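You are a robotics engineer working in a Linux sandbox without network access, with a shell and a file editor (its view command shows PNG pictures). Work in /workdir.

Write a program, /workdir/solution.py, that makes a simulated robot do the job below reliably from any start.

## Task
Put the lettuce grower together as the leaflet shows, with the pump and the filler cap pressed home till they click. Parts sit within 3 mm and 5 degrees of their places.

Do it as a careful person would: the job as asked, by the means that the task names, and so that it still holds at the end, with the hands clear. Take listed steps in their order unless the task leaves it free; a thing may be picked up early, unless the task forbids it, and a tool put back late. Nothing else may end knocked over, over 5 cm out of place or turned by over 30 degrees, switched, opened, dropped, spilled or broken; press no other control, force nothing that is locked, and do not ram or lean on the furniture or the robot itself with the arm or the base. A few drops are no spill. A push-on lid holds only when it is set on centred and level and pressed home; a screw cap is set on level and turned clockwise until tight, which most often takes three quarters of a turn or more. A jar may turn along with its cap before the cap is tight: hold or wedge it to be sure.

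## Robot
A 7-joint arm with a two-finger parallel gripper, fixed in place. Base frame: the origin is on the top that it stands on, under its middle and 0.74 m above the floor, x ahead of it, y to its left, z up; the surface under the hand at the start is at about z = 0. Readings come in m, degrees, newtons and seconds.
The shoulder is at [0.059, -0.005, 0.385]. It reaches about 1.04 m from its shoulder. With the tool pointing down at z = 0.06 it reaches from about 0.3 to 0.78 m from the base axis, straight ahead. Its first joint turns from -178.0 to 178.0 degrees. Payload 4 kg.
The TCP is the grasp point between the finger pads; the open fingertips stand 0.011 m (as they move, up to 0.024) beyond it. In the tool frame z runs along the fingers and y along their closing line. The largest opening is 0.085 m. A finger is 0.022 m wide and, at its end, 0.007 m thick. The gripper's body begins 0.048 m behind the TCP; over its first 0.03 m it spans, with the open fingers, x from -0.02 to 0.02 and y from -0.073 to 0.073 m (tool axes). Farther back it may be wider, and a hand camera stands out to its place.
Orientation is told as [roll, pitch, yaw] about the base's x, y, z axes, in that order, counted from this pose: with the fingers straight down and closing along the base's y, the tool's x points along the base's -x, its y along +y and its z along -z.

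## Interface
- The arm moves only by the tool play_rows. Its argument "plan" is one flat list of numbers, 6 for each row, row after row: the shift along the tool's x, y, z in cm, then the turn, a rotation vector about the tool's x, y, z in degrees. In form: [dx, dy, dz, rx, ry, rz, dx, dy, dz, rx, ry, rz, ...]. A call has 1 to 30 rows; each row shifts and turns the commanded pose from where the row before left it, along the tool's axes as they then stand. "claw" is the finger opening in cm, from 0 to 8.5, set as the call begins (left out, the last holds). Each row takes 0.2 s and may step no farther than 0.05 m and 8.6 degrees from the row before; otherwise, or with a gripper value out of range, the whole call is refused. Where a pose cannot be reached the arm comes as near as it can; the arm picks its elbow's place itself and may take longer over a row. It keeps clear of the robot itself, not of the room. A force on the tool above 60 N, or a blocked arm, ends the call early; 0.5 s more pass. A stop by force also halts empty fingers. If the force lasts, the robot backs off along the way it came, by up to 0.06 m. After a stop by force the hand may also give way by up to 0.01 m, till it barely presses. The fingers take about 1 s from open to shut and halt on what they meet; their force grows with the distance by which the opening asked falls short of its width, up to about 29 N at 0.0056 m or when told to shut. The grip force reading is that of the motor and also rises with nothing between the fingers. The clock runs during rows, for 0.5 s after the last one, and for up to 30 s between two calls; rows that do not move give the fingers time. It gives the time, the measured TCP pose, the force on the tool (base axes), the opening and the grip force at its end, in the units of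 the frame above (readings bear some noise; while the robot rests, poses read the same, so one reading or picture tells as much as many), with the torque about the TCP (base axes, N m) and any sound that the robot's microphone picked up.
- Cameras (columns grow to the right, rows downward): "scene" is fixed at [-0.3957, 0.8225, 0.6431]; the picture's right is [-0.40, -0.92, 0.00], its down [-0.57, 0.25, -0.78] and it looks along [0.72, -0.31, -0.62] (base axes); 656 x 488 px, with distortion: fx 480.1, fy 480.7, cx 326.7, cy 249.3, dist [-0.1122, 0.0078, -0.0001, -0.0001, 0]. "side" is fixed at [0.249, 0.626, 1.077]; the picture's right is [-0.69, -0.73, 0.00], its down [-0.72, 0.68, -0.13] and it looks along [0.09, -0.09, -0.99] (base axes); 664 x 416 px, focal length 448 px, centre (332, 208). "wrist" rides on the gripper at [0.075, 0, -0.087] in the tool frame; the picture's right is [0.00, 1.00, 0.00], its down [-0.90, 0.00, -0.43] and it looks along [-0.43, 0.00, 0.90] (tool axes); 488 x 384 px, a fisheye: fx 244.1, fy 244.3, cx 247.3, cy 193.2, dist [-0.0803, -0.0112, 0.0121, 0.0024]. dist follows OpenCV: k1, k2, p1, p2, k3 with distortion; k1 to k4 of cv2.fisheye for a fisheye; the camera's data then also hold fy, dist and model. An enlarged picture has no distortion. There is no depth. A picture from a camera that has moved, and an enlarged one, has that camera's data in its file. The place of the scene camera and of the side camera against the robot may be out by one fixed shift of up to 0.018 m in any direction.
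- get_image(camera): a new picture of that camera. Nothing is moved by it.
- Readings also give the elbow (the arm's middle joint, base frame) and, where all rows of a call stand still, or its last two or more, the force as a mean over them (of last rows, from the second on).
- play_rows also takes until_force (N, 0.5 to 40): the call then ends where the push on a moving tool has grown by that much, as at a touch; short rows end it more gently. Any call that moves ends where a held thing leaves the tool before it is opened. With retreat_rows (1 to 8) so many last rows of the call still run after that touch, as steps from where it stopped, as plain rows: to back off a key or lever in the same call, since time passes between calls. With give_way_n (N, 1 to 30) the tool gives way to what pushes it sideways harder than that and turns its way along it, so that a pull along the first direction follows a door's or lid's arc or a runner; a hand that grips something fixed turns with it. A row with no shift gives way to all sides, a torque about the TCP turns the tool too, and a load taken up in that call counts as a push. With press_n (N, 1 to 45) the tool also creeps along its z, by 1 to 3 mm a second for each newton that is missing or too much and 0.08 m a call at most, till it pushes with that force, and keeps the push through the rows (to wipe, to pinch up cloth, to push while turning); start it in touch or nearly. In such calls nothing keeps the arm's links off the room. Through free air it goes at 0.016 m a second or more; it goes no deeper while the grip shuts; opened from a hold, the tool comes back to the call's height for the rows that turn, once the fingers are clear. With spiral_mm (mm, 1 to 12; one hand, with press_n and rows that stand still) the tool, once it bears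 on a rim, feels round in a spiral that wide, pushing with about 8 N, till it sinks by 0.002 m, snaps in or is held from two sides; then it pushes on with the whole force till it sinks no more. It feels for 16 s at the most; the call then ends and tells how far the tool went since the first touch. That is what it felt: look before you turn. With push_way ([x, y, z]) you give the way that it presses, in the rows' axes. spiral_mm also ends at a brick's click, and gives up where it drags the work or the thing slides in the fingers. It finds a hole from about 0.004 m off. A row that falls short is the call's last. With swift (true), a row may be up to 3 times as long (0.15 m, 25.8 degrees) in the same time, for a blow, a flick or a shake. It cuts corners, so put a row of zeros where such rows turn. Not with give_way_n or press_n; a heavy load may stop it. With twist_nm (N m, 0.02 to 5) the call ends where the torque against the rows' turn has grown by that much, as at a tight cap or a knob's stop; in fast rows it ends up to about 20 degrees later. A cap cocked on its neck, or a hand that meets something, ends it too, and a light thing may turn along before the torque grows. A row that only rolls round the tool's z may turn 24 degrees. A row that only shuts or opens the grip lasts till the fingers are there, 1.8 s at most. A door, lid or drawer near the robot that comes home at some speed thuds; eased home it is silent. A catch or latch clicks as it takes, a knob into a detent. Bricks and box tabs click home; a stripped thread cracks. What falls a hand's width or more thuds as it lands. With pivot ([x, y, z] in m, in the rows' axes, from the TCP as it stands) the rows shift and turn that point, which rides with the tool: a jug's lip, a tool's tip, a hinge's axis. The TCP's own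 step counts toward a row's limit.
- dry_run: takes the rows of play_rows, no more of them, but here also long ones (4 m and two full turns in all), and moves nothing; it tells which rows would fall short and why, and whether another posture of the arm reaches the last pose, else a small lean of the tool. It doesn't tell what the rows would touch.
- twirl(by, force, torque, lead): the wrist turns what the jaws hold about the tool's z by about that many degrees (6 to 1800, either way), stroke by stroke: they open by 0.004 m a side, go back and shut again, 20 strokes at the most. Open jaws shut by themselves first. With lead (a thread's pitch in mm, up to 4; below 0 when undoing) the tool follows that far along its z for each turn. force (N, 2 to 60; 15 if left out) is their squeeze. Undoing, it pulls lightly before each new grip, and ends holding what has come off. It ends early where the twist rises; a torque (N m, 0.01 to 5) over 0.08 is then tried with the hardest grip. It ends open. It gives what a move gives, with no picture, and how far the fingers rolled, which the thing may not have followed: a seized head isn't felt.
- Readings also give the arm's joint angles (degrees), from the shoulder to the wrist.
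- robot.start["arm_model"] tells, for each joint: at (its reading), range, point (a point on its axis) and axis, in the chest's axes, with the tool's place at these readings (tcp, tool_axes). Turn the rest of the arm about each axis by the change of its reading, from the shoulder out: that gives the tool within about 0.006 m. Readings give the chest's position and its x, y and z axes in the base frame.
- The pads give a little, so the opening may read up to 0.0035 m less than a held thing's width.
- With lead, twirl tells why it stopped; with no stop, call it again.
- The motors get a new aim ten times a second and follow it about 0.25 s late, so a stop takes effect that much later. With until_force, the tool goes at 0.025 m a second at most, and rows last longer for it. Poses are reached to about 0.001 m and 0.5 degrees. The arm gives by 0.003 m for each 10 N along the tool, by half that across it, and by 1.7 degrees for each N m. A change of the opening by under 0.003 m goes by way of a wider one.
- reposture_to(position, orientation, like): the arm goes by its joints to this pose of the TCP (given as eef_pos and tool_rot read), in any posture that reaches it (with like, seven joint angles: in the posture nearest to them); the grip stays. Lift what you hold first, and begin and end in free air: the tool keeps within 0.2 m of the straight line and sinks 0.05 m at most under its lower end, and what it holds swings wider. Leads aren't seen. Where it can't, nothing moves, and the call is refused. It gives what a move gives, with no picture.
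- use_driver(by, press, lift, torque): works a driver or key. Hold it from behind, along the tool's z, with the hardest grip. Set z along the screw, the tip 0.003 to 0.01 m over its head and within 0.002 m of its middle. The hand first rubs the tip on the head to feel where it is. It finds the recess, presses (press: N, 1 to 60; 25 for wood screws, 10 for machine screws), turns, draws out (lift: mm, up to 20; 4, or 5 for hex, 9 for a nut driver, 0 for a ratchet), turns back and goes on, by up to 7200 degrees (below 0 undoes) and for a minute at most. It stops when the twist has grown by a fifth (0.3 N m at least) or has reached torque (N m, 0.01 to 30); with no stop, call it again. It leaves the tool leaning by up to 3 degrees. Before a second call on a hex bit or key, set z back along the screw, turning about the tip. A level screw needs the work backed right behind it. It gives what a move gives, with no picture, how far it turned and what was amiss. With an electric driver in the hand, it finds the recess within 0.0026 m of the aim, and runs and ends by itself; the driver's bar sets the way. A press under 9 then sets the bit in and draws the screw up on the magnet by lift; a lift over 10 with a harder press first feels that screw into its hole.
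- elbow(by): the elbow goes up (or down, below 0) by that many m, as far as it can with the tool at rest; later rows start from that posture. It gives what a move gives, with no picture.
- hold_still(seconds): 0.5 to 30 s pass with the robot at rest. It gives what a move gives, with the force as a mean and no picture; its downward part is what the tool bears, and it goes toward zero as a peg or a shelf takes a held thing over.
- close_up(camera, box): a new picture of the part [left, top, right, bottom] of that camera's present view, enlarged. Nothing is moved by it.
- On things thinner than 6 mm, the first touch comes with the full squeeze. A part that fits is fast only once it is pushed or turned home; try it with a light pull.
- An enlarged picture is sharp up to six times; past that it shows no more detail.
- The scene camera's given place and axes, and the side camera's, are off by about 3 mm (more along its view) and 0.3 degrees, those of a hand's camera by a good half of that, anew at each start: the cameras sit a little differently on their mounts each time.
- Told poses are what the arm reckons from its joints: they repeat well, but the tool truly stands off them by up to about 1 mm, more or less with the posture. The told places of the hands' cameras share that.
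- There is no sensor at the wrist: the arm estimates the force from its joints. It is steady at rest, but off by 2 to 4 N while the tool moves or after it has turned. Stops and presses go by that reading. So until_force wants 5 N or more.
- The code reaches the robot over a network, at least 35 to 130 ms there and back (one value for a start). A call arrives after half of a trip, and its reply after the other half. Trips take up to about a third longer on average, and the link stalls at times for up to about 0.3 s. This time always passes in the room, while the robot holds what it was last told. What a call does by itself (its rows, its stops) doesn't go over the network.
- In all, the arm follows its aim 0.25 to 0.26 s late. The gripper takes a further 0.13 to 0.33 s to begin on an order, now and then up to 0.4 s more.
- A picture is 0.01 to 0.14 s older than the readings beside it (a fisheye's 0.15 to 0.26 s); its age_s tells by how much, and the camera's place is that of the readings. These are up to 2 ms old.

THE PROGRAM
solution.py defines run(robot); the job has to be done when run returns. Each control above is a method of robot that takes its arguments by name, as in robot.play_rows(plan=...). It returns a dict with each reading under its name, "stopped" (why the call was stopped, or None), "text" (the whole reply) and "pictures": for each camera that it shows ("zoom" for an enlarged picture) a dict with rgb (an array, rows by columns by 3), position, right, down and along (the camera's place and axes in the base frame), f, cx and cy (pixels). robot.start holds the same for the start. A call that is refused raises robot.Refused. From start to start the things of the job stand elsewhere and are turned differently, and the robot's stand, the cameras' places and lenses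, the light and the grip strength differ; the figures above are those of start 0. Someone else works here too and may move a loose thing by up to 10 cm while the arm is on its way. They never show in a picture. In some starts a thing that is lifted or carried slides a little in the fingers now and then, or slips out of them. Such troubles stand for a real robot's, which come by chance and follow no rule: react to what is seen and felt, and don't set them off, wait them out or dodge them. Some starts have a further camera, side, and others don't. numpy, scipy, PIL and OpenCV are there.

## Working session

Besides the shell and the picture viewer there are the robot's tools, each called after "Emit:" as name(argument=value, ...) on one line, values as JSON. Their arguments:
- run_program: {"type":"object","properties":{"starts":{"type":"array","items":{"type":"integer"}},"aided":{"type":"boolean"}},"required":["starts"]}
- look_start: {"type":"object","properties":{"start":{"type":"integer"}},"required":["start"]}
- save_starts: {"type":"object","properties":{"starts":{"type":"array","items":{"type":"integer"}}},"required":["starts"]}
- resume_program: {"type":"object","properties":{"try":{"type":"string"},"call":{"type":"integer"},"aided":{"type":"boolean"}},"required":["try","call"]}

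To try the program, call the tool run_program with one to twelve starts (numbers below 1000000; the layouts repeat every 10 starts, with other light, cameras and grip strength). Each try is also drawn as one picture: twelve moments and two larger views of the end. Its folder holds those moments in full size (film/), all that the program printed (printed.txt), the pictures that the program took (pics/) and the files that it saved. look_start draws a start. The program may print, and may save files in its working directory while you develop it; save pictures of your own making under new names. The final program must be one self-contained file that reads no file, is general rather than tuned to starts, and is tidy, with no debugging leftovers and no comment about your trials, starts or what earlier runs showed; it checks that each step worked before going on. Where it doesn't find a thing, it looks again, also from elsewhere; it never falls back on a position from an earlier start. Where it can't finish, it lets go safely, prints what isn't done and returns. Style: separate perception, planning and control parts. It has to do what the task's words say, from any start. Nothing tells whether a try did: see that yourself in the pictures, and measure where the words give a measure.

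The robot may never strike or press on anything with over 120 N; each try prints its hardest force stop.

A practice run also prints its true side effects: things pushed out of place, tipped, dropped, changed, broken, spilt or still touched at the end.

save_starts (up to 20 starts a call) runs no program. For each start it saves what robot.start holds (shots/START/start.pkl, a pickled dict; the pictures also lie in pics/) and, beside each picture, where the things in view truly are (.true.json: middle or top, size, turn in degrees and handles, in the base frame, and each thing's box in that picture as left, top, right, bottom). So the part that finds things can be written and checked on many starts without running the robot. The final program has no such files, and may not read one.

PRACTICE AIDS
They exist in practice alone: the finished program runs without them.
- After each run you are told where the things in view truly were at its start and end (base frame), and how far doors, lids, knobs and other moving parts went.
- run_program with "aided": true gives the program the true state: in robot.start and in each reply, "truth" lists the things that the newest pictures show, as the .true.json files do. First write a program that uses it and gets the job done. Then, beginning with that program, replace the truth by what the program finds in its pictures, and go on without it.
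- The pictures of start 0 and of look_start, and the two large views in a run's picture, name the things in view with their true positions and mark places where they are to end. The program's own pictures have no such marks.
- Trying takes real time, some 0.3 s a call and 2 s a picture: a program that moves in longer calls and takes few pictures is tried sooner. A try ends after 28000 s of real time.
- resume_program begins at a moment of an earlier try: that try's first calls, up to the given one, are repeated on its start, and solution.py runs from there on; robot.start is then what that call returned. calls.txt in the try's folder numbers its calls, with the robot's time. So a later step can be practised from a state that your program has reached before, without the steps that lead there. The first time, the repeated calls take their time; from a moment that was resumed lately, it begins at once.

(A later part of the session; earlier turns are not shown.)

Emit:
run_program(starts=[86,87,88,89,90,91])

```text
start 86: the program ran to its end; ended at 530 s after 321 calls; force stops 0; side effects: none; picture: runs/053_start86/film.png
truly, at the start (base frame, m): grow deck middle [0.138, 0.298, 0.027], turned -90.0 degrees; net basket middle [0.572, 0.203, 0.04], turned -180.0 degrees; seed pod middle [0.567, 0.293, 0.043], turned -180.0 degrees; clear dome middle [0.452, 0.403, 0.031], turned -180.0 degrees; net basket middle [0.652, 0.203, 0.04], turned -180.0 degrees; seed pod middle [0.647, 0.293, 0.043], turned -180.0 degrees; clear dome middle [0.537, 0.403, 0.031], turned -180.0 degrees; net basket middle [0.732, 0.203, 0.04], turned -180.0 degrees; seed pod middle [0.727, 0.293, 0.043], turned -180.0 degrees; clear dome middle [0.622, 0.403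, 0.031], turned -180.0 degrees; lamp post middle [0.737, 0.403, 0.122], turned -180.0 degrees; lamp hood middle [-0.012, 0.303, 0.024], turned -90.0 degrees; water pump middle [0.267, 0.398, 0.036], turned -180.0 degrees; filler cap middle [0.347, 0.398, 0.02], turned -180.0 degrees; grower leaflet middle [0.443, -0.037, 0.133], turned -168.0 degrees; grower tank middle [0.372, 0.245, 0.051], turned -180.0 degrees
truly, at the end (base frame, m): grow deck middle [0.372, 0.258, 0.097], turned -180.0 degrees; net basket middle [0.33, 0.259, 0.082], turned -180.0 degrees; seed pod middle [0.331, 0.258, 0.089], turned -180.0 degrees; clear dome middle [0.33, 0.258, 0.116], turned -180.0 degrees; net basket middle [0.4, 0.258, 0.082], turned -180.0 degrees; seed pod middle [0.399, 0.258, 0.089], turned -179.0 degrees; clear dome middle [0.4, 0.258, 0.116], turned -180.0 degrees; net basket middle [0.469, 0.258, 0.082], turned -180.0 degrees; seed pod middle [0.469, 0.257, 0.089], turned -180.0 degrees; clear dome middle [0.47, 0.259, 0.116], turned 179.0 degrees; lamp post middle [0.372, 0.184, 0.142], turned -180.0 degrees; lamp hood middle [0.372, 0.229, 0.242], turned -180.0 degrees; water pump middle [0.274, 0.258, 0.044], turned -179.0 degrees; filler cap middle [0.267, 0.258, 0.102], turned -180.0 degrees; grower tank middle [0.372, 0.245, 0.051], turned -180.0 degrees; grower board middle [0.362, 0.303, 0.019], turned -180.0 degrees
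The grower is put together.

start 87: the program ran to its end; ended at 512 s after 313 calls; force stops 0; side effects: none; picture: runs/053_start87/film.png
truly, at the start (base frame, m): grow deck middle [0.138, 0.298, 0.027], turned -90.0 degrees; net basket middle [0.572, 0.203, 0.04], turned -180.0 degrees; seed pod middle [0.567, 0.293, 0.043], turned -180.0 degrees; clear dome middle [0.452, 0.403, 0.031], turned -180.0 degrees; net basket middle [0.652, 0.203, 0.04], turned -180.0 degrees; seed pod middle [0.647, 0.293, 0.043], turned -180.0 degrees; clear dome middle [0.537, 0.403, 0.031], turned -180.0 degrees; net basket middle [0.732, 0.203, 0.04], turned -180.0 degrees; seed pod middle [0.727, 0.293, 0.043], turned -180.0 degrees; clear dome middle [0.622, 0.403, 0.031], turned -180.0 degrees; lamp post middle [0.737, 0.403, 0.122], turned -180.0 degrees; lamp hood middle [-0.012, 0.303, 0.024], turned -90.0 degrees; water pump middle [0.267, 0.398, 0.036], turned -180.0 degrees; filler cap middle [0.347, 0.398, 0.02], turned -180.0 degrees; grower leaflet middle [0.455, -0.054, 0.133], turned 171.0 degrees; grower tank middle [0.372, 0.245, 0.051], turned -180.0 degrees
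truly, at the end (base frame, m): grow deck middle [0.372, 0.258, 0.097], turned -180.0 degrees; net basket middle [0.331, 0.257, 0.082], turned -180.0 degrees; seed pod middle [0.331, 0.258, 0.089], turned 179.0 degrees; clear dome middle [0.331, 0.257, 0.116], turned -180.0 degrees; net basket middle [0.4, 0.258, 0.082], turned 180.0 degrees; seed pod middle [0.4, 0.257, 0.089], turned -180.0 degrees; clear dome middle [0.401, 0.257, 0.116], turned 180.0 degrees; net basket middle [0.47, 0.258, 0.082], turned -180.0 degrees; seed pod middle [0.471, 0.258, 0.089], turned 180.0 degrees; clear dome middle [0.47, 0.258, 0.116], turned -180.0 degrees; lamp post middle [0.372, 0.184, 0.142], turned -180.0 degrees; lamp hood middle [0.372, 0.229, 0.242], turned -180.0 degrees; water pump middle [0.274, 0.258, 0.044], turned -180.0 degrees; filler cap middle [0.267, 0.257, 0.102], turned -180.0 degrees; grower tank middle [0.372, 0.245, 0.051], turned -180.0 degrees; grower board middle [0.362, 0.303, 0.019], turned -180.0 degrees
The grower is put together.

start 88: the program ran to its end; ended at 548 s after 323 calls; force stops 0; side effects: none; picture: runs/053_start88/film.png
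truly, at the start (base frame, m): grow deck middle [0.138, 0.298, 0.027], turned -90.0 degrees; net basket middle [0.572, 0.203, 0.04], turned -180.0 degrees; seed pod middle [0.567, 0.293, 0.043], turned -180.0 degrees; clear dome middle [0.452, 0.403, 0.031], turned -180.0 degrees; net basket middle [0.652, 0.203, 0.04], turned -180.0 degrees; seed pod middle [0.647, 0.293, 0.043], turned -180.0 degrees; clear dome middle [0.537, 0.403, 0.031], turned -180.0 degrees; net basket middle [0.732, 0.203, 0.04], turned -180.0 degrees; seed pod middle [0.727, 0.293, 0.043], turned -180.0 degrees; clear dome middle [0.622, 0.403, 0.031], turned -180.0 degrees; lamp post middle [0.737, 0.403, 0.122], turned -180.0 degrees; lamp hood middle [-0.011, 0.303, 0.024], turned -90.0 degrees; water pump middle [0.267, 0.398, 0.036], turned -180.0 degrees; filler cap middle [0.347, 0.398, 0.02], turned -180.0 degrees; grower leaflet middle [0.465, -0.037, 0.133], turned -171.0 degrees; grower tank middle [0.372, 0.245, 0.051], turned -180.0 degrees
truly, at the end (base frame, m): grow deck middle [0.373, 0.258, 0.097], turned -180.0 degrees; net basket middle [0.332, 0.258, 0.082], turned -179.0 degrees; seed pod middle [0.331, 0.258, 0.089], turned 180.0 degrees; clear dome middle [0.331, 0.258, 0.116], turned -180.0 degrees; net basket middle [0.401, 0.258, 0.082], turned -180.0 degrees; seed pod middle [0.4, 0.259, 0.089], turned -180.0 degrees; clear dome middle [0.401, 0.259, 0.116], turned -180.0 degrees; net basket middle [0.471, 0.258, 0.082], turned 180.0 degrees; seed pod middle [0.472, 0.259, 0.089], turned -179.0 degrees; clear dome middle [0.471, 0.258, 0.116], turned 180.0 degrees; lamp post middle [0.372, 0.184, 0.142], turned -180.0 degrees; lamp hood middle [0.373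, 0.229, 0.242], turned -180.0 degrees; water pump middle [0.274, 0.258, 0.044], turned 180.0 degrees; filler cap middle [0.268, 0.258, 0.102], turned -179.0 degrees; grower tank middle [0.372, 0.245, 0.051], turned -180.0 degrees; grower board middle [0.362, 0.303, 0.019], turned -180.0 degrees
The grower is put together.

start 89: the program ran to its end; ended at 553 s after 330 calls; force stops 0; side effects: none; picture: runs/053_start89/film.png
truly, at the start (base frame, m): grow deck middle [0.088, 0.448, 0.027], turned -90.0 degrees; net basket middle [0.522, 0.353, 0.04], turned -180.0 degrees; seed pod middle [0.517, 0.443, 0.043], turned -180.0 degrees; clear dome middle [0.402, 0.553, 0.031], turned -180.0 degrees; net basket middle [0.602, 0.353, 0.04], turned -180.0 degrees; seed pod middle [0.597, 0.443, 0.043], turned -180.0 degrees; clear dome middle [0.487, 0.553, 0.031], turned -180.0 degrees; net basket middle [0.682, 0.353, 0.04], turned -180.0 degrees; seed pod middle [0.677, 0.443, 0.043], turned -180.0 degrees; clear dome middle [0.572, 0.553, 0.031], turned -180.0 degrees; lamp post middle [0.687, 0.553, 0.122], turned -180.0 degrees; lamp hood middle [-0.061, 0.453, 0.024], turned -90.0 degrees; water pump middle [0.217, 0.548, 0.036], turned -180.0 degrees; filler cap middle [0.297, 0.548, 0.02], turned -180.0 degrees; grower tank middle [0.322, 0.395, 0.051], turned -180.0 degrees; grower board middle [0.312, 0.453, 0.019], turned -180.0 degrees
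truly, at the end (base frame, m): grow deck middle [0.322, 0.408, 0.097], turned 180.0 degrees; net basket middle [0.28, 0.408, 0.082], turned 180.0 degrees; seed pod middle [0.279, 0.409, 0.089], turned 180.0 degrees; clear dome middle [0.28, 0.408, 0.116], turned 180.0 degrees; net basket middle [0.35, 0.408, 0.082], turned -180.0 degrees; seed pod middle [0.35, 0.409, 0.089], turned 180.0 degrees; clear dome middle [0.35, 0.408, 0.116], turned -180.0 degrees; net basket middle [0.42, 0.408, 0.082], turned 171.0 degrees; seed pod middle [0.42, 0.408, 0.089], turned -180.0 degrees; clear dome middle [0.421, 0.408, 0.116], turned 180.0 degrees; lamp post middle [0.322, 0.334, 0.142], turned 180.0 degrees; lamp hood middle [0.323, 0.379, 0.242], turned 180.0 degrees; water pump middle [0.224, 0.408, 0.044], turned -180.0 degrees; filler cap middle [0.217, 0.408, 0.102], turned 180.0 degrees; grower tank middle [0.322, 0.395, 0.051], turned 180.0 degrees; grower board middle [0.312, 0.453, 0.019], turned -180.0 degrees
The grower is put together.

start 90: the program ran to its end; ended at 651 s after 375 calls; force stops 0; side effects: none; picture: runs/053_start90/film.png
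truly, at the start (base frame, m): grow deck middle [0.088, 0.448, 0.027], turned -90.0 degrees; net basket middle [0.522, 0.353, 0.04], turned -180.0 degrees; seed pod middle [0.517, 0.443, 0.043], turned -180.0 degrees; clear dome middle [0.402, 0.553, 0.031], turned -180.0 degrees; net basket middle [0.602, 0.353, 0.04], turned -180.0 degrees; seed pod middle [0.597, 0.443, 0.043], turned -180.0 degrees; clear dome middle [0.487, 0.553, 0.031], turned -180.0 degrees; net basket middle [0.682, 0.353, 0.04], turned -180.0 degrees; seed pod middle [0.677, 0.443, 0.043], turned -180.0 degrees; clear dome middle [0.572, 0.553, 0.031], turned -180.0 degrees; lamp post middle [0.687, 0.553, 0.122], turned -180.0 degrees; lamp hood middle [-0.061, 0.453, 0.024], turned -90.0 degrees; water pump middle [0.217, 0.548, 0.036], turned -180.0 degrees; filler cap middle [0.297, 0.548, 0.02], turned -180.0 degrees; grower tank middle [0.322, 0.395, 0.051], turned -180.0 degrees; grower board middle [0.312, 0.453, 0.019], turned -180.0 degrees
truly, at the end (base frame, m): grow deck middle [0.322, 0.408, 0.097], turned 180.0 degrees; net basket middle [0.28, 0.409, 0.082], turned 179.0 degrees; seed pod middle [0.279, 0.408, 0.089], turned 179.0 degrees; clear dome middle [0.281, 0.408, 0.116], turned 179.0 degrees; net basket middle [0.35, 0.409, 0.082], turned 179.0 degrees; seed pod middle [0.349, 0.408, 0.089], turned 179.0 degrees; clear dome middle [0.351, 0.409, 0.116], turned 179.0 degrees; net basket middle [0.42, 0.408, 0.082], turned -180.0 degrees; seed pod middle [0.419, 0.409, 0.089], turned -180.0 degrees; clear dome middle [0.421, 0.409, 0.116], turned 180.0 degrees; lamp post middle [0.322, 0.334, 0.142], turned 180.0 degrees; lamp hood middle [0.322, 0.379, 0.242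], turned 180.0 degrees; water pump middle [0.224, 0.408, 0.044], turned 179.0 degrees; filler cap middle [0.217, 0.409, 0.102], turned 180.0 degrees; grower tank middle [0.322, 0.395, 0.051], turned 180.0 degrees; grower board middle [0.312, 0.453, 0.019], turned -180.0 degrees
Setback with the hood: the hood has left the fingers
The grower is put together.

start 91: the program ran to its end; ended at 552 s after 322 calls; force stops 0; side effects: none; picture: runs/053_start91/film.png
truly, at the start (base frame, m): grow deck middle [0.138, 0.298, 0.027], turned -90.0 degrees; net basket middle [0.572, 0.203, 0.04], turned -180.0 degrees; seed pod middle [0.567, 0.293, 0.043], turned -180.0 degrees; clear dome middle [0.452, 0.403, 0.031], turned -180.0 degrees; net basket middle [0.652, 0.203, 0.04], turned -180.0 degrees; seed pod middle [0.647, 0.293, 0.043], turned -180.0 degrees; clear dome middle [0.537, 0.403, 0.031], turned -180.0 degrees; net basket middle [0.732, 0.203, 0.04], turned -180.0 degrees; seed pod middle [0.727, 0.293, 0.043], turned -180.0 degrees; clear dome middle [0.622, 0.403, 0.031], turned -180.0 degrees; lamp post middle [0.737, 0.403, 0.122], turned -180.0 degrees; lamp hood middle [-0.012, 0.303, 0.024], turned -90.0 degrees; water pump middle [0.267, 0.398, 0.036], turned -180.0 degrees; filler cap middle [0.347, 0.398, 0.02], turned -180.0 degrees
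truly, at the end (base frame, m): grow deck middle [0.372, 0.258, 0.097], turned 180.0 degrees; net basket middle [0.329, 0.258, 0.082], turned 180.0 degrees; seed pod middle [0.33, 0.259, 0.089], turned 179.0 degrees; clear dome middle [0.33, 0.258, 0.116], turned 179.0 degrees; net basket middle [0.399, 0.257, 0.082], turned 180.0 degrees; seed pod middle [0.399, 0.257, 0.089], turned 180.0 degrees; clear dome middle [0.4, 0.257, 0.116], turned -180.0 degrees; net basket middle [0.47, 0.258, 0.082], turned 179.0 degrees; seed pod middle [0.469, 0.259, 0.089], turned 180.0 degrees; clear dome middle [0.47, 0.258, 0.116], turned 179.0 degrees; lamp post middle [0.371, 0.184, 0.142], turned -180.0 degrees; lamp hood middle [0.371, 0.229, 0.242], turned -180.0 degrees; water pump middle [0.274, 0.258, 0.044], turned -180.0 degrees; filler cap middle [0.267, 0.258, 0.102], turned -180.0 degrees; grower tank middle [0.372, 0.245, 0.051], turned -180.0 degrees; grower board middle [0.362, 0.303, 0.019], turned -180.0 degrees
The grower is put together.
```

View /workdir/runs/053_start90/film.png

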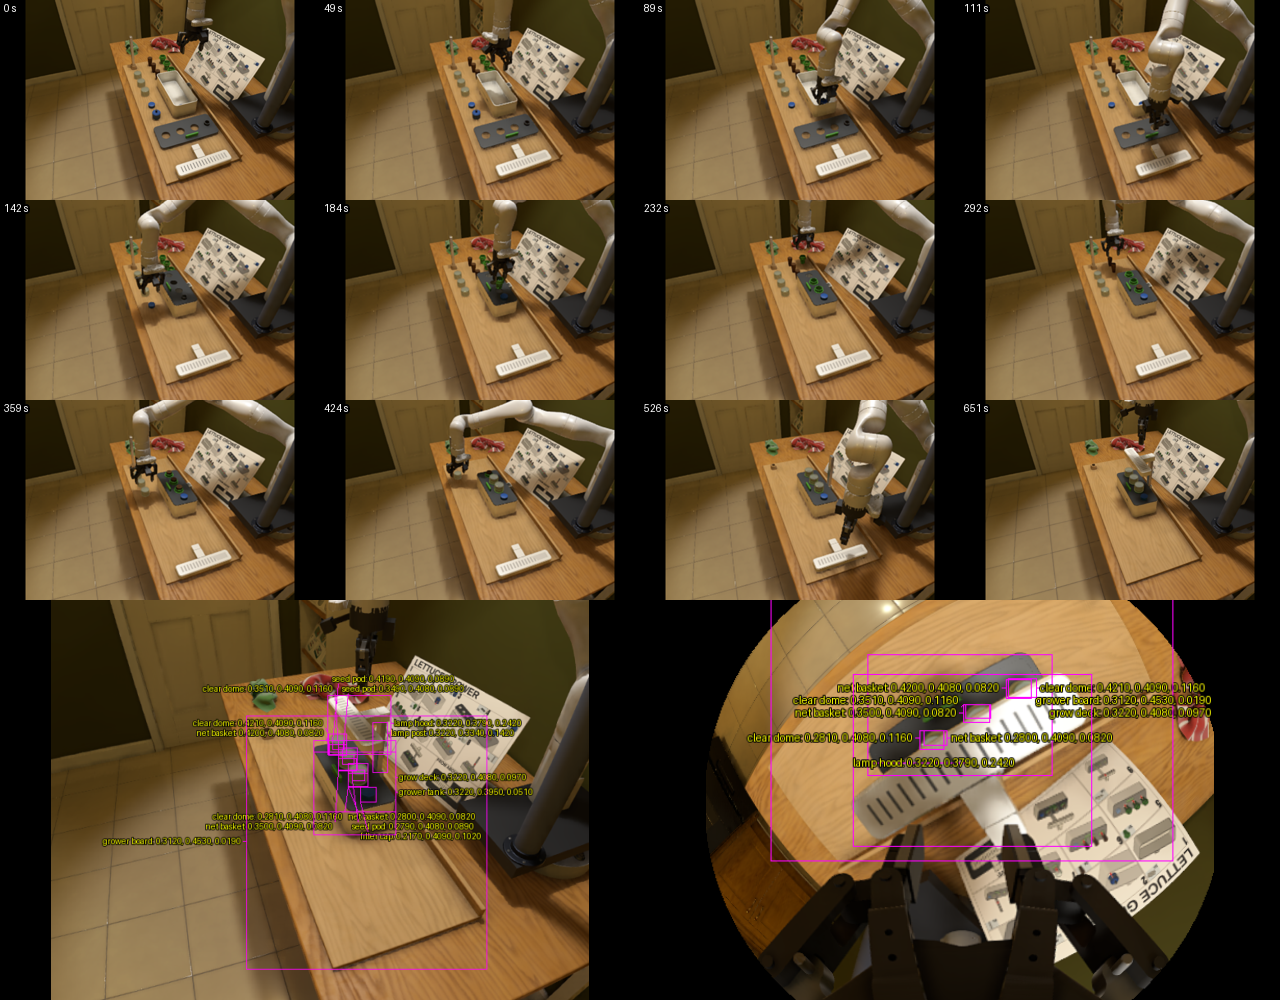

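```bash
cd /workdir; cmp solution.py final_v2.py && echo same
```

```text
same
```

Emit:
run_program(starts=[1092,2093,3094,4095,5096,6097,7098,8099,9100,10101,11102,12109])

```text
start 1092: the program ran to its end; ended at 501 s after 315 calls; force stops 0; side effects: none; picture: runs/054_start1092/film.png
truly, at the start (base frame, m): grow deck middle [0.088, 0.448, 0.027], turned -90.0 degrees; net basket middle [0.522, 0.353, 0.04], turned -180.0 degrees; seed pod middle [0.517, 0.443, 0.043], turned -180.0 degrees; clear dome middle [0.402, 0.553, 0.031], turned -180.0 degrees; net basket middle [0.602, 0.353, 0.04], turned -180.0 degrees; seed pod middle [0.597, 0.443, 0.043], turned -180.0 degrees; clear dome middle [0.487, 0.553, 0.031], turned -180.0 degrees; net basket middle [0.682, 0.353, 0.04], turned -180.0 degrees; seed pod middle [0.677, 0.443, 0.043], turned -180.0 degrees; clear dome middle [0.572, 0.553, 0.031], turned -180.0 degrees; lamp post middle [0.687, 0.553, 0.122], turned -180.0 degrees; lamp hood middle [-0.062, 0.453, 0.024], turned -90.0 degrees; water pump middle [0.217, 0.548, 0.036], turned -180.0 degrees; filler cap middle [0.297, 0.548, 0.02], turned -180.0 degrees; grower leaflet middle [0.386, 0.108, 0.133], turned 167.0 degrees; grower tank middle [0.322, 0.395, 0.051], turned -180.0 degrees
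truly, at the end (base frame, m): grow deck middle [0.322, 0.408, 0.097], turned -180.0 degrees; net basket middle [0.28, 0.407, 0.082], turned 180.0 degrees; seed pod middle [0.28, 0.407, 0.089], turned 180.0 degrees; clear dome middle [0.28, 0.407, 0.116], turned 180.0 degrees; net basket middle [0.35, 0.408, 0.082], turned 180.0 degrees; seed pod middle [0.349, 0.407, 0.089], turned -180.0 degrees; clear dome middle [0.35, 0.408, 0.116], turned 180.0 degrees; net basket middle [0.421, 0.408, 0.082], turned 180.0 degrees; seed pod middle [0.419, 0.407, 0.089], turned -178.0 degrees; clear dome middle [0.421, 0.408, 0.116], turned -179.0 degrees; lamp post middle [0.322, 0.334, 0.142], turned -180.0 degrees; lamp hood middle [0.321, 0.379, 0.242], turned -180.0 degrees; water pump middle [0.224, 0.408, 0.044], turned -180.0 degrees; filler cap middle [0.217, 0.407, 0.102], turned -179.0 degrees; grower tank middle [0.322, 0.395, 0.051], turned -180.0 degrees; grower board middle [0.312, 0.453, 0.019], turned -180.0 degrees
The grower is put together.

start 2093: the program ran to its end; ended at 571 s after 346 calls; force stops 0; side effects: none; picture: runs/054_start2093/film.png
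truly, at the start (base frame, m): grow deck middle [0.138, 0.298, 0.027], turned -90.0 degrees; net basket middle [0.572, 0.203, 0.04], turned -180.0 degrees; seed pod middle [0.567, 0.293, 0.043], turned -180.0 degrees; clear dome middle [0.452, 0.403, 0.031], turned -180.0 degrees; net basket middle [0.652, 0.203, 0.04], turned -180.0 degrees; seed pod middle [0.647, 0.293, 0.043], turned -180.0 degrees; clear dome middle [0.537, 0.403, 0.031], turned -180.0 degrees; net basket middle [0.732, 0.203, 0.04], turned -180.0 degrees; seed pod middle [0.727, 0.293, 0.043], turned -180.0 degrees; clear dome middle [0.622, 0.403, 0.031], turned -180.0 degrees; lamp post middle [0.737, 0.403, 0.122], turned -180.0 degrees; lamp hood middle [-0.012, 0.303, 0.024], turned -90.0 degrees; water pump middle [0.267, 0.398, 0.036], turned -180.0 degrees; filler cap middle [0.347, 0.398, 0.02], turned -180.0 degrees; grower leaflet middle [0.457, -0.038, 0.133], turned 163.0 degrees; grower tank middle [0.372, 0.245, 0.051], turned -180.0 degrees
truly, at the end (base frame, m): grow deck middle [0.372, 0.259, 0.097], turned -180.0 degrees; net basket middle [0.33, 0.258, 0.082], turned 180.0 degrees; seed pod middle [0.331, 0.258, 0.089], turned -180.0 degrees; clear dome middle [0.33, 0.258, 0.116], turned -180.0 degrees; net basket middle [0.4, 0.258, 0.082], turned 179.0 degrees; seed pod middle [0.4, 0.259, 0.089], turned 179.0 degrees; clear dome middle [0.4, 0.259, 0.116], turned 179.0 degrees; net basket middle [0.47, 0.259, 0.082], turned -150.0 degrees; seed pod middle [0.469, 0.258, 0.089], turned -180.0 degrees; clear dome middle [0.47, 0.258, 0.116], turned -180.0 degrees; lamp post middle [0.372, 0.184, 0.142], turned -180.0 degrees; lamp hood middle [0.372, 0.23, 0.242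], turned 180.0 degrees; water pump middle [0.274, 0.258, 0.044], turned -165.0 degrees; filler cap middle [0.267, 0.258, 0.102], turned 180.0 degrees; grower tank middle [0.372, 0.245, 0.051], turned 180.0 degrees; grower board middle [0.362, 0.303, 0.019], turned -180.0 degrees
Setback with the basket: the basket has left the fingers
The grower is put together.

start 3094: the program ran to its end; ended at 564 s after 349 calls; force stops 0; side effects: none; picture: runs/054_start3094/film.png
truly, at the start (base frame, m): grow deck middle [0.138, 0.298, 0.027], turned -90.0 degrees; net basket middle [0.572, 0.203, 0.04], turned -180.0 degrees; seed pod middle [0.567, 0.293, 0.043], turned -180.0 degrees; clear dome middle [0.452, 0.403, 0.031], turned -180.0 degrees; net basket middle [0.652, 0.203, 0.04], turned -180.0 degrees; seed pod middle [0.647, 0.293, 0.043], turned -180.0 degrees; clear dome middle [0.537, 0.403, 0.031], turned -180.0 degrees; net basket middle [0.732, 0.203, 0.04], turned -180.0 degrees; seed pod middle [0.727, 0.293, 0.043], turned -180.0 degrees; clear dome middle [0.622, 0.403, 0.031], turned -180.0 degrees; lamp post middle [0.737, 0.403, 0.122], turned -180.0 degrees; lamp hood middle [-0.012, 0.303, 0.024], turned -90.0 degrees; water pump middle [0.267, 0.398, 0.036], turned -180.0 degrees; filler cap middle [0.347, 0.398, 0.02], turned -180.0 degrees; grower tank middle [0.372, 0.245, 0.051], turned -180.0 degrees; grower board middle [0.362, 0.303, 0.019], turned -180.0 degrees
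truly, at the end (base frame, m): grow deck middle [0.372, 0.258, 0.097], turned -180.0 degrees; net basket middle [0.33, 0.257, 0.082], turned 180.0 degrees; seed pod middle [0.331, 0.257, 0.089], turned -179.0 degrees; clear dome middle [0.331, 0.257, 0.116], turned 180.0 degrees; net basket middle [0.4, 0.257, 0.082], turned 180.0 degrees; seed pod middle [0.399, 0.258, 0.089], turned 180.0 degrees; clear dome middle [0.401, 0.258, 0.116], turned -180.0 degrees; net basket middle [0.47, 0.258, 0.082], turned -180.0 degrees; seed pod middle [0.47, 0.258, 0.089], turned -179.0 degrees; clear dome middle [0.47, 0.257, 0.116], turned -180.0 degrees; lamp post middle [0.372, 0.184, 0.142], turned -180.0 degrees; lamp hood middle [0.372, 0.229, 0.242], turned -180.0 degrees; water pump middle [0.274, 0.258, 0.044], turned -179.0 degrees; filler cap middle [0.267, 0.257, 0.102], turned 180.0 degrees; grower tank middle [0.372, 0.245, 0.051], turned -180.0 degrees; grower board middle [0.362, 0.303, 0.019], turned -180.0 degrees
Setback with the hood: the arm finds no way to change its posture
The grower is put together.

start 4095: the program ran to its end; ended at 511 s after 317 calls; force stops 0; side effects: none; picture: runs/054_start4095/film.png
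truly, at the start (base frame, m): grow deck middle [0.138, 0.298, 0.027], turned -90.0 degrees; net basket middle [0.572, 0.203, 0.04], turned -180.0 degrees; seed pod middle [0.567, 0.293, 0.043], turned -180.0 degrees; clear dome middle [0.452, 0.403, 0.031], turned -180.0 degrees; net basket middle [0.652, 0.203, 0.04], turned -180.0 degrees; seed pod middle [0.647, 0.293, 0.043], turned -180.0 degrees; clear dome middle [0.537, 0.403, 0.031], turned -180.0 degrees; net basket middle [0.732, 0.203, 0.04], turned -180.0 degrees; seed pod middle [0.727, 0.293, 0.043], turned -180.0 degrees; clear dome middle [0.622, 0.403, 0.031], turned -180.0 degrees; lamp post middle [0.737, 0.403, 0.122], turned -180.0 degrees; lamp hood middle [-0.012, 0.303, 0.024], turned -90.0 degrees; water pump middle [0.267, 0.398, 0.036], turned -180.0 degrees; filler cap middle [0.347, 0.398, 0.02], turned -180.0 degrees; grower tank middle [0.372, 0.245, 0.051], turned -180.0 degrees; grower board middle [0.362, 0.303, 0.019], turned -180.0 degrees
truly, at the end (base frame, m): grow deck middle [0.372, 0.258, 0.097], turned -180.0 degrees; net basket middle [0.331, 0.257, 0.082], turned 180.0 degrees; seed pod middle [0.331, 0.258, 0.089], turned -180.0 degrees; clear dome middle [0.332, 0.257, 0.116], turned 180.0 degrees; net basket middle [0.401, 0.258, 0.082], turned -180.0 degrees; seed pod middle [0.401, 0.257, 0.089], turned -180.0 degrees; clear dome middle [0.401, 0.258, 0.116], turned -180.0 degrees; net basket middle [0.471, 0.258, 0.082], turned -180.0 degrees; seed pod middle [0.47, 0.259, 0.089], turned 180.0 degrees; clear dome middle [0.471, 0.258, 0.116], turned -180.0 degrees; lamp post middle [0.372, 0.185, 0.142], turned 180.0 degrees; lamp hood middle [0.372, 0.23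, 0.242], turned 180.0 degrees; water pump middle [0.274, 0.258, 0.044], turned 180.0 degrees; filler cap middle [0.267, 0.258, 0.102], turned -180.0 degrees; grower tank middle [0.372, 0.245, 0.051], turned 180.0 degrees; grower board middle [0.362, 0.303, 0.019], turned -180.0 degrees
The grower is put together.

start 5096: the program ran to its end; ended at 552 s after 325 calls; force stops 0; side effects: none; picture: runs/054_start5096/film.png
truly, at the start (base frame, m): grow deck middle [0.138, 0.298, 0.027], turned -90.0 degrees; net basket middle [0.572, 0.203, 0.04], turned -180.0 degrees; seed pod middle [0.567, 0.293, 0.043], turned -180.0 degrees; clear dome middle [0.452, 0.403, 0.031], turned -180.0 degrees; net basket middle [0.652, 0.203, 0.04], turned -180.0 degrees; seed pod middle [0.647, 0.293, 0.043], turned -180.0 degrees; clear dome middle [0.537, 0.403, 0.031], turned -180.0 degrees; net basket middle [0.732, 0.203, 0.04], turned -180.0 degrees; seed pod middle [0.727, 0.293, 0.043], turned -180.0 degrees; clear dome middle [0.622, 0.403, 0.031], turned -180.0 degrees; lamp post middle [0.737, 0.403, 0.122], turned -180.0 degrees; lamp hood middle [-0.012, 0.303, 0.024], turned -90.0 degrees; water pump middle [0.267, 0.398, 0.036], turned -180.0 degrees; filler cap middle [0.347, 0.398, 0.02], turned -180.0 degrees; grower tank middle [0.372, 0.245, 0.051], turned -180.0 degrees; grower board middle [0.362, 0.303, 0.019], turned -180.0 degrees
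truly, at the end (base frame, m): grow deck middle [0.372, 0.258, 0.097], turned 180.0 degrees; net basket middle [0.33, 0.259, 0.082], turned 180.0 degrees; seed pod middle [0.331, 0.258, 0.089], turned 179.0 degrees; clear dome middle [0.331, 0.259, 0.116], turned 180.0 degrees; net basket middle [0.401, 0.258, 0.082], turned -179.0 degrees; seed pod middle [0.4, 0.257, 0.089], turned -179.0 degrees; clear dome middle [0.402, 0.258, 0.116], turned -174.0 degrees; net basket middle [0.471, 0.259, 0.082], turned -180.0 degrees; seed pod middle [0.47, 0.259, 0.089], turned -179.0 degrees; clear dome middle [0.472, 0.259, 0.116], turned 180.0 degrees; lamp post middle [0.372, 0.184, 0.142], turned -180.0 degrees; lamp hood middle [0.373, 0.229, 0.242], turned -180.0 degrees; water pump middle [0.274, 0.258, 0.044], turned 180.0 degrees; filler cap middle [0.267, 0.259, 0.102], turned -179.0 degrees; grower tank middle [0.372, 0.245, 0.051], turned -180.0 degrees; grower board middle [0.362, 0.303, 0.019], turned -180.0 degrees
The grower is put together.

start 6097: the program ran to its end; ended at 556 s after 351 calls; force stops 0; side effects: none; picture: runs/054_start6097/film.png
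truly, at the start (base frame, m): grow deck middle [0.138, 0.298, 0.027], turned -90.0 degrees; net basket middle [0.572, 0.203, 0.04], turned -180.0 degrees; seed pod middle [0.567, 0.293, 0.043], turned -180.0 degrees; clear dome middle [0.452, 0.403, 0.031], turned -180.0 degrees; net basket middle [0.652, 0.203, 0.04], turned -180.0 degrees; seed pod middle [0.647, 0.293, 0.043], turned -180.0 degrees; clear dome middle [0.537, 0.403, 0.031], turned -180.0 degrees; net basket middle [0.732, 0.203, 0.04], turned -180.0 degrees; seed pod middle [0.727, 0.293, 0.043], turned -180.0 degrees; clear dome middle [0.622, 0.403, 0.031], turned -180.0 degrees; lamp post middle [0.737, 0.403, 0.122], turned -180.0 degrees; lamp hood middle [-0.012, 0.303, 0.024], turned -90.0 degrees; water pump middle [0.267, 0.398, 0.036], turned -180.0 degrees; filler cap middle [0.347, 0.398, 0.02], turned -180.0 degrees; grower tank middle [0.372, 0.245, 0.051], turned -180.0 degrees; grower board middle [0.362, 0.303, 0.019], turned -180.0 degrees
truly, at the end (base frame, m): grow deck middle [0.371, 0.259, 0.097], turned 180.0 degrees; net basket middle [0.329, 0.259, 0.082], turned -180.0 degrees; seed pod middle [0.329, 0.259, 0.089], turned -171.0 degrees; clear dome middle [0.33, 0.259, 0.116], turned -180.0 degrees; net basket middle [0.399, 0.258, 0.082], turned 179.0 degrees; seed pod middle [0.399, 0.259, 0.089], turned 179.0 degrees; clear dome middle [0.399, 0.259, 0.116], turned 174.0 degrees; net basket middle [0.469, 0.258, 0.082], turned 179.0 degrees; seed pod middle [0.47, 0.258, 0.089], turned 179.0 degrees; clear dome middle [0.469, 0.258, 0.116], turned 179.0 degrees; lamp post middle [0.372, 0.185, 0.142], turned 180.0 degrees; lamp hood middle [0.371, 0.23,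 0.242], turned 180.0 degrees; water pump middle [0.274, 0.258, 0.044], turned 180.0 degrees; filler cap middle [0.266, 0.259, 0.102], turned 166.0 degrees; grower tank middle [0.372, 0.245, 0.051], turned 180.0 degrees; grower board middle [0.362, 0.303, 0.019], turned -180.0 degrees
Setback with the filler cap: the filler cap has left the fingers
The grower is put together.

start 7098: the program ran to its end; ended at 511 s after 321 calls; force stops 0; side effects: none; picture: runs/054_start7098/film.png
truly, at the start (base frame, m): grow deck middle [0.138, 0.298, 0.027], turned -90.0 degrees; net basket middle [0.572, 0.203, 0.04], turned -180.0 degrees; seed pod middle [0.567, 0.293, 0.043], turned -180.0 degrees; clear dome middle [0.452, 0.403, 0.031], turned -180.0 degrees; net basket middle [0.652, 0.203, 0.04], turned -180.0 degrees; seed pod middle [0.647, 0.293, 0.043], turned -180.0 degrees; clear dome middle [0.537, 0.403, 0.031], turned -180.0 degrees; net basket middle [0.732, 0.203, 0.04], turned -180.0 degrees; seed pod middle [0.727, 0.293, 0.043], turned -180.0 degrees; clear dome middle [0.622, 0.403, 0.031], turned -180.0 degrees; lamp post middle [0.737, 0.403, 0.122], turned -180.0 degrees; lamp hood middle [-0.011, 0.303, 0.024], turned -90.0 degrees; water pump middle [0.267, 0.398, 0.036], turned -180.0 degrees; filler cap middle [0.347, 0.398, 0.02], turned -180.0 degrees; grower leaflet middle [0.465, -0.037, 0.133], turned -171.0 degrees; grower tank middle [0.372, 0.245, 0.051], turned -180.0 degrees
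truly, at the end (base frame, m): grow deck middle [0.372, 0.257, 0.097], turned -180.0 degrees; net basket middle [0.33, 0.256, 0.082], turned 170.0 degrees; seed pod middle [0.331, 0.257, 0.089], turned 162.0 degrees; clear dome middle [0.331, 0.256, 0.116], turned -179.0 degrees; net basket middle [0.4, 0.257, 0.082], turned -180.0 degrees; seed pod middle [0.4, 0.257, 0.089], turned -169.0 degrees; clear dome middle [0.4, 0.256, 0.116], turned -180.0 degrees; net basket middle [0.47, 0.258, 0.082], turned 180.0 degrees; seed pod middle [0.469, 0.258, 0.089], turned -180.0 degrees; clear dome middle [0.47, 0.257, 0.116], turned 180.0 degrees; lamp post middle [0.372, 0.184, 0.142], turned -180.0 degrees; lamp hood middle [0.371, 0.229, 0.242], turned -180.0 degrees; water pump middle [0.274, 0.257, 0.044], turned 180.0 degrees; filler cap middle [0.267, 0.257, 0.102], turned 180.0 degrees; grower tank middle [0.372, 0.245, 0.051], turned -180.0 degrees; grower board middle [0.362, 0.303, 0.019], turned -180.0 degrees
The grower is put together.

start 8099: the program ran to its end; ended at 512 s after 327 calls; force stops 0; side effects: none; picture: runs/054_start8099/film.png
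truly, at the start (base frame, m): grow deck middle [0.088, 0.448, 0.027], turned -90.0 degrees; net basket middle [0.522, 0.353, 0.04], turned -180.0 degrees; seed pod middle [0.517, 0.443, 0.043], turned -180.0 degrees; clear dome middle [0.402, 0.553, 0.031], turned -180.0 degrees; net basket middle [0.602, 0.353, 0.04], turned -180.0 degrees; seed pod middle [0.597, 0.443, 0.043], turned -180.0 degrees; clear dome middle [0.487, 0.553, 0.031], turned -180.0 degrees; net basket middle [0.682, 0.353, 0.04], turned -180.0 degrees; seed pod middle [0.677, 0.443, 0.043], turned -180.0 degrees; clear dome middle [0.572, 0.553, 0.031], turned -180.0 degrees; lamp post middle [0.687, 0.553, 0.122], turned -180.0 degrees; lamp hood middle [-0.062, 0.453, 0.024], turned -90.0 degrees; water pump middle [0.217, 0.548, 0.036], turned -180.0 degrees; filler cap middle [0.297, 0.548, 0.02], turned -180.0 degrees; grower tank middle [0.322, 0.395, 0.051], turned -180.0 degrees; grower board middle [0.312, 0.453, 0.019], turned -180.0 degrees
truly, at the end (base frame, m): grow deck middle [0.322, 0.408, 0.097], turned -180.0 degrees; net basket middle [0.281, 0.408, 0.082], turned 180.0 degrees; seed pod middle [0.281, 0.408, 0.089], turned -180.0 degrees; clear dome middle [0.281, 0.407, 0.116], turned -180.0 degrees; net basket middle [0.351, 0.408, 0.082], turned -180.0 degrees; seed pod middle [0.351, 0.408, 0.089], turned -180.0 degrees; clear dome middle [0.35, 0.408, 0.116], turned -180.0 degrees; net basket middle [0.42, 0.407, 0.082], turned 180.0 degrees; seed pod middle [0.42, 0.408, 0.089], turned -180.0 degrees; clear dome middle [0.42, 0.407, 0.116], turned -179.0 degrees; lamp post middle [0.322, 0.334, 0.142], turned 180.0 degrees; lamp hood middle [0.322, 0.379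, 0.242], turned 180.0 degrees; water pump middle [0.224, 0.408, 0.044], turned 180.0 degrees; filler cap middle [0.217, 0.408, 0.102], turned -179.0 degrees; grower tank middle [0.322, 0.395, 0.051], turned 180.0 degrees; grower board middle [0.312, 0.453, 0.019], turned -180.0 degrees
The grower is put together.

start 9100: the program ran to its end; ended at 237 s after 81 calls; force stops 0; side effects: none; picture: runs/054_start9100/film.png
truly, at the start (base frame, m): grow deck middle [0.088, 0.448, 0.027], turned -90.0 degrees; net basket middle [0.522, 0.353, 0.04], turned -180.0 degrees; seed pod middle [0.517, 0.443, 0.043], turned -180.0 degrees; clear dome middle [0.402, 0.553, 0.031], turned -180.0 degrees; net basket middle [0.602, 0.353, 0.04], turned -180.0 degrees; seed pod middle [0.597, 0.443, 0.043], turned -180.0 degrees; clear dome middle [0.487, 0.553, 0.031], turned -180.0 degrees; net basket middle [0.682, 0.353, 0.04], turned -180.0 degrees; seed pod middle [0.677, 0.443, 0.043], turned -180.0 degrees; clear dome middle [0.572, 0.553, 0.031], turned -180.0 degrees; lamp post middle [0.687, 0.553, 0.122], turned -180.0 degrees; lamp hood middle [-0.061, 0.453, 0.024], turned -90.0 degrees; water pump middle [0.217, 0.548, 0.036], turned -180.0 degrees; filler cap middle [0.297, 0.548, 0.02], turned -180.0 degrees; grower tank middle [0.322, 0.395, 0.051], turned -180.0 degrees; grower board middle [0.312, 0.453, 0.019], turned -180.0 degrees
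truly, at the end (base frame, m): grow deck middle [0.088, 0.448, 0.027], turned -90.0 degrees; net basket middle [0.522, 0.353, 0.04], turned -180.0 degrees; seed pod middle [0.517, 0.443, 0.043], turned -180.0 degrees; clear dome middle [0.402, 0.553, 0.031], turned -180.0 degrees; net basket middle [0.602, 0.353, 0.04], turned -180.0 degrees; seed pod middle [0.597, 0.443, 0.043], turned -180.0 degrees; clear dome middle [0.487, 0.553, 0.031], turned -180.0 degrees; net basket middle [0.682, 0.353, 0.04], turned -180.0 degrees; seed pod middle [0.677, 0.443, 0.043], turned -180.0 degrees; clear dome middle [0.572, 0.553, 0.031], turned -180.0 degrees; lamp post middle [0.687, 0.553, 0.122], turned -180.0 degrees; lamp hood middle [-0.061, 0.453, 0.024], turned -90.0 degrees; water pump middle [0.217, 0.548, 0.036], turned -180.0 degrees; filler cap middle [0.297, 0.548, 0.02], turned -180.0 degrees; grower tank middle [0.322, 0.395, 0.051], turned -180.0 degrees; grower board middle [0.312, 0.453, 0.019], turned -180.0 degrees
Setback with the pump: no grip on the pump is free and within reach
Setback with the pump: no grip on the pump is free and within reach
Setback with the pump: no grip on the pump is free and within reach
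Setback with the pump: no grip on the pump is free and within reach
Setback with the pump: no grip on the pump is free and within reach
Setback with the pump: no grip on the pump is free and within reach
Setback with the pump: no grip on the pump is free and within reach
Not fitted: pump, deck, filler cap, basket, basket, basket, pod, pod, pod, dome, dome, dome, post, hood

start 10101: the program ran to its end; ended at 539 s after 331 calls; force stops 0; side effects: none; picture: runs/054_start10101/film.png
truly, at the start (base frame, m): grow deck middle [0.138, 0.298, 0.027], turned -90.0 degrees; net basket middle [0.572, 0.203, 0.04], turned -180.0 degrees; seed pod middle [0.567, 0.293, 0.043], turned -180.0 degrees; clear dome middle [0.452, 0.403, 0.031], turned -180.0 degrees; net basket middle [0.652, 0.203, 0.04], turned -180.0 degrees; seed pod middle [0.647, 0.293, 0.043], turned -180.0 degrees; clear dome middle [0.537, 0.403, 0.031], turned -180.0 degrees; net basket middle [0.732, 0.203, 0.04], turned -180.0 degrees; seed pod middle [0.727, 0.293, 0.043], turned -180.0 degrees; clear dome middle [0.622, 0.403, 0.031], turned -180.0 degrees; lamp post middle [0.737, 0.403, 0.122], turned -180.0 degrees; lamp hood middle [-0.012, 0.303, 0.024], turned -90.0 degrees; water pump middle [0.267, 0.398, 0.036], turned -180.0 degrees; filler cap middle [0.347, 0.398, 0.02], turned -180.0 degrees
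truly, at the end (base frame, m): grow deck middle [0.372, 0.258, 0.097], turned -180.0 degrees; net basket middle [0.331, 0.258, 0.082], turned 180.0 degrees; seed pod middle [0.33, 0.257, 0.089], turned -180.0 degrees; clear dome middle [0.332, 0.258, 0.116], turned -174.0 degrees; net basket middle [0.4, 0.258, 0.082], turned 180.0 degrees; seed pod middle [0.401, 0.258, 0.089], turned 180.0 degrees; clear dome middle [0.401, 0.258, 0.116], turned -180.0 degrees; net basket middle [0.471, 0.259, 0.082], turned -179.0 degrees; seed pod middle [0.47, 0.258, 0.089], turned -180.0 degrees; clear dome middle [0.472, 0.259, 0.116], turned -180.0 degrees; lamp post middle [0.372, 0.184, 0.142], turned -180.0 degrees; lamp hood middle [0.372, 0.229, 0.242], turned -180.0 degrees; water pump middle [0.274, 0.258, 0.044], turned -176.0 degrees; filler cap middle [0.267, 0.258, 0.102], turned -171.0 degrees; grower tank middle [0.372, 0.245, 0.051], turned -180.0 degrees; grower board middle [0.362, 0.303, 0.019], turned -180.0 degrees
The grower is put together.

start 11102: the program ran to its end; ended at 498 s after 315 calls; force stops 0; side effects: none; picture: runs/054_start11102/film.png
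truly, at the start (base frame, m): grow deck middle [0.088, 0.448, 0.027], turned -90.0 degrees; net basket middle [0.522, 0.353, 0.04], turned -180.0 degrees; seed pod middle [0.517, 0.443, 0.043], turned -180.0 degrees; clear dome middle [0.402, 0.553, 0.031], turned -180.0 degrees; net basket middle [0.602, 0.353, 0.04], turned -180.0 degrees; seed pod middle [0.597, 0.443, 0.043], turned -180.0 degrees; clear dome middle [0.487, 0.553, 0.031], turned -180.0 degrees; net basket middle [0.682, 0.353, 0.04], turned -180.0 degrees; seed pod middle [0.677, 0.443, 0.043], turned -180.0 degrees; clear dome middle [0.572, 0.553, 0.031], turned -180.0 degrees; lamp post middle [0.687, 0.553, 0.122], turned -180.0 degrees; lamp hood middle [-0.062, 0.453, 0.024], turned -90.0 degrees; water pump middle [0.217, 0.548, 0.036], turned -180.0 degrees; filler cap middle [0.297, 0.548, 0.02], turned -180.0 degrees
truly, at the end (base frame, m): grow deck middle [0.321, 0.408, 0.097], turned 180.0 degrees; net basket middle [0.279, 0.409, 0.082], turned 179.0 degrees; seed pod middle [0.279, 0.409, 0.089], turned 179.0 degrees; clear dome middle [0.28, 0.409, 0.116], turned 179.0 degrees; net basket middle [0.349, 0.409, 0.082], turned -180.0 degrees; seed pod middle [0.349, 0.408, 0.089], turned -179.0 degrees; clear dome middle [0.349, 0.409, 0.116], turned 180.0 degrees; net basket middle [0.42, 0.409, 0.082], turned -180.0 degrees; seed pod middle [0.419, 0.409, 0.089], turned -179.0 degrees; clear dome middle [0.42, 0.409, 0.116], turned -180.0 degrees; lamp post middle [0.322, 0.335, 0.142], turned 180.0 degrees; lamp hood middle [0.322, 0.38, 0.242], turned 180.0 degrees; water pump middle [0.224, 0.408, 0.044], turned 180.0 degrees; filler cap middle [0.216, 0.408, 0.102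], turned -180.0 degrees; grower tank middle [0.322, 0.395, 0.051], turned 180.0 degrees; grower board middle [0.312, 0.453, 0.019], turned -180.0 degrees
The grower is put together.

start 12109: the program ran to its end; ended at 510 s after 312 calls; force stops 0; side effects: none; picture: runs/054_start12109/film.png
truly, at the start (base frame, m): grow deck middle [0.088, 0.448, 0.027], turned -90.0 degrees; net basket middle [0.522, 0.353, 0.04], turned -180.0 degrees; seed pod middle [0.517, 0.443, 0.043], turned -180.0 degrees; clear dome middle [0.402, 0.553, 0.031], turned -180.0 degrees; net basket middle [0.602, 0.353, 0.04], turned -180.0 degrees; seed pod middle [0.597, 0.443, 0.043], turned -180.0 degrees; clear dome middle [0.487, 0.553, 0.031], turned -180.0 degrees; net basket middle [0.682, 0.353, 0.04], turned -180.0 degrees; seed pod middle [0.677, 0.443, 0.043], turned -180.0 degrees; clear dome middle [0.572, 0.553, 0.031], turned -180.0 degrees; lamp post middle [0.687, 0.553, 0.122], turned -180.0 degrees; lamp hood middle [-0.062, 0.453, 0.024], turned -90.0 degrees; water pump middle [0.217, 0.548, 0.036], turned -180.0 degrees; filler cap middle [0.297, 0.548, 0.02], turned -180.0 degrees; grower leaflet middle [0.388, 0.099, 0.133], turned 173.0 degrees; grower tank middle [0.322, 0.395, 0.051], turned -180.0 degrees
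truly, at the end (base frame, m): grow deck middle [0.321, 0.408, 0.097], turned 180.0 degrees; net basket middle [0.279, 0.409, 0.082], turned -180.0 degrees; seed pod middle [0.278, 0.409, 0.089], turned -180.0 degrees; clear dome middle [0.279, 0.409, 0.116], turned -180.0 degrees; net basket middle [0.349, 0.408, 0.082], turned -180.0 degrees; seed pod middle [0.35, 0.408, 0.089], turned -179.0 degrees; clear dome middle [0.35, 0.408, 0.116], turned -180.0 degrees; net basket middle [0.419, 0.408, 0.082], turned -179.0 degrees; seed pod middle [0.419, 0.408, 0.089], turned -180.0 degrees; clear dome middle [0.42, 0.408, 0.116], turned -180.0 degrees; lamp post middle [0.322, 0.334, 0.142], turned -180.0 degrees; lamp hood middle [0.321, 0.379, 0.242], turned -180.0 degrees; water pump middle [0.224, 0.408, 0.044], turned -180.0 degrees; filler cap middle [0.216, 0.408, 0.102], turned -180.0 degrees; grower tank middle [0.322, 0.395, 0.051], turned -180.0 degrees; grower board middle [0.312, 0.453, 0.019], turned -180.0 degrees
The grower is put together.
```

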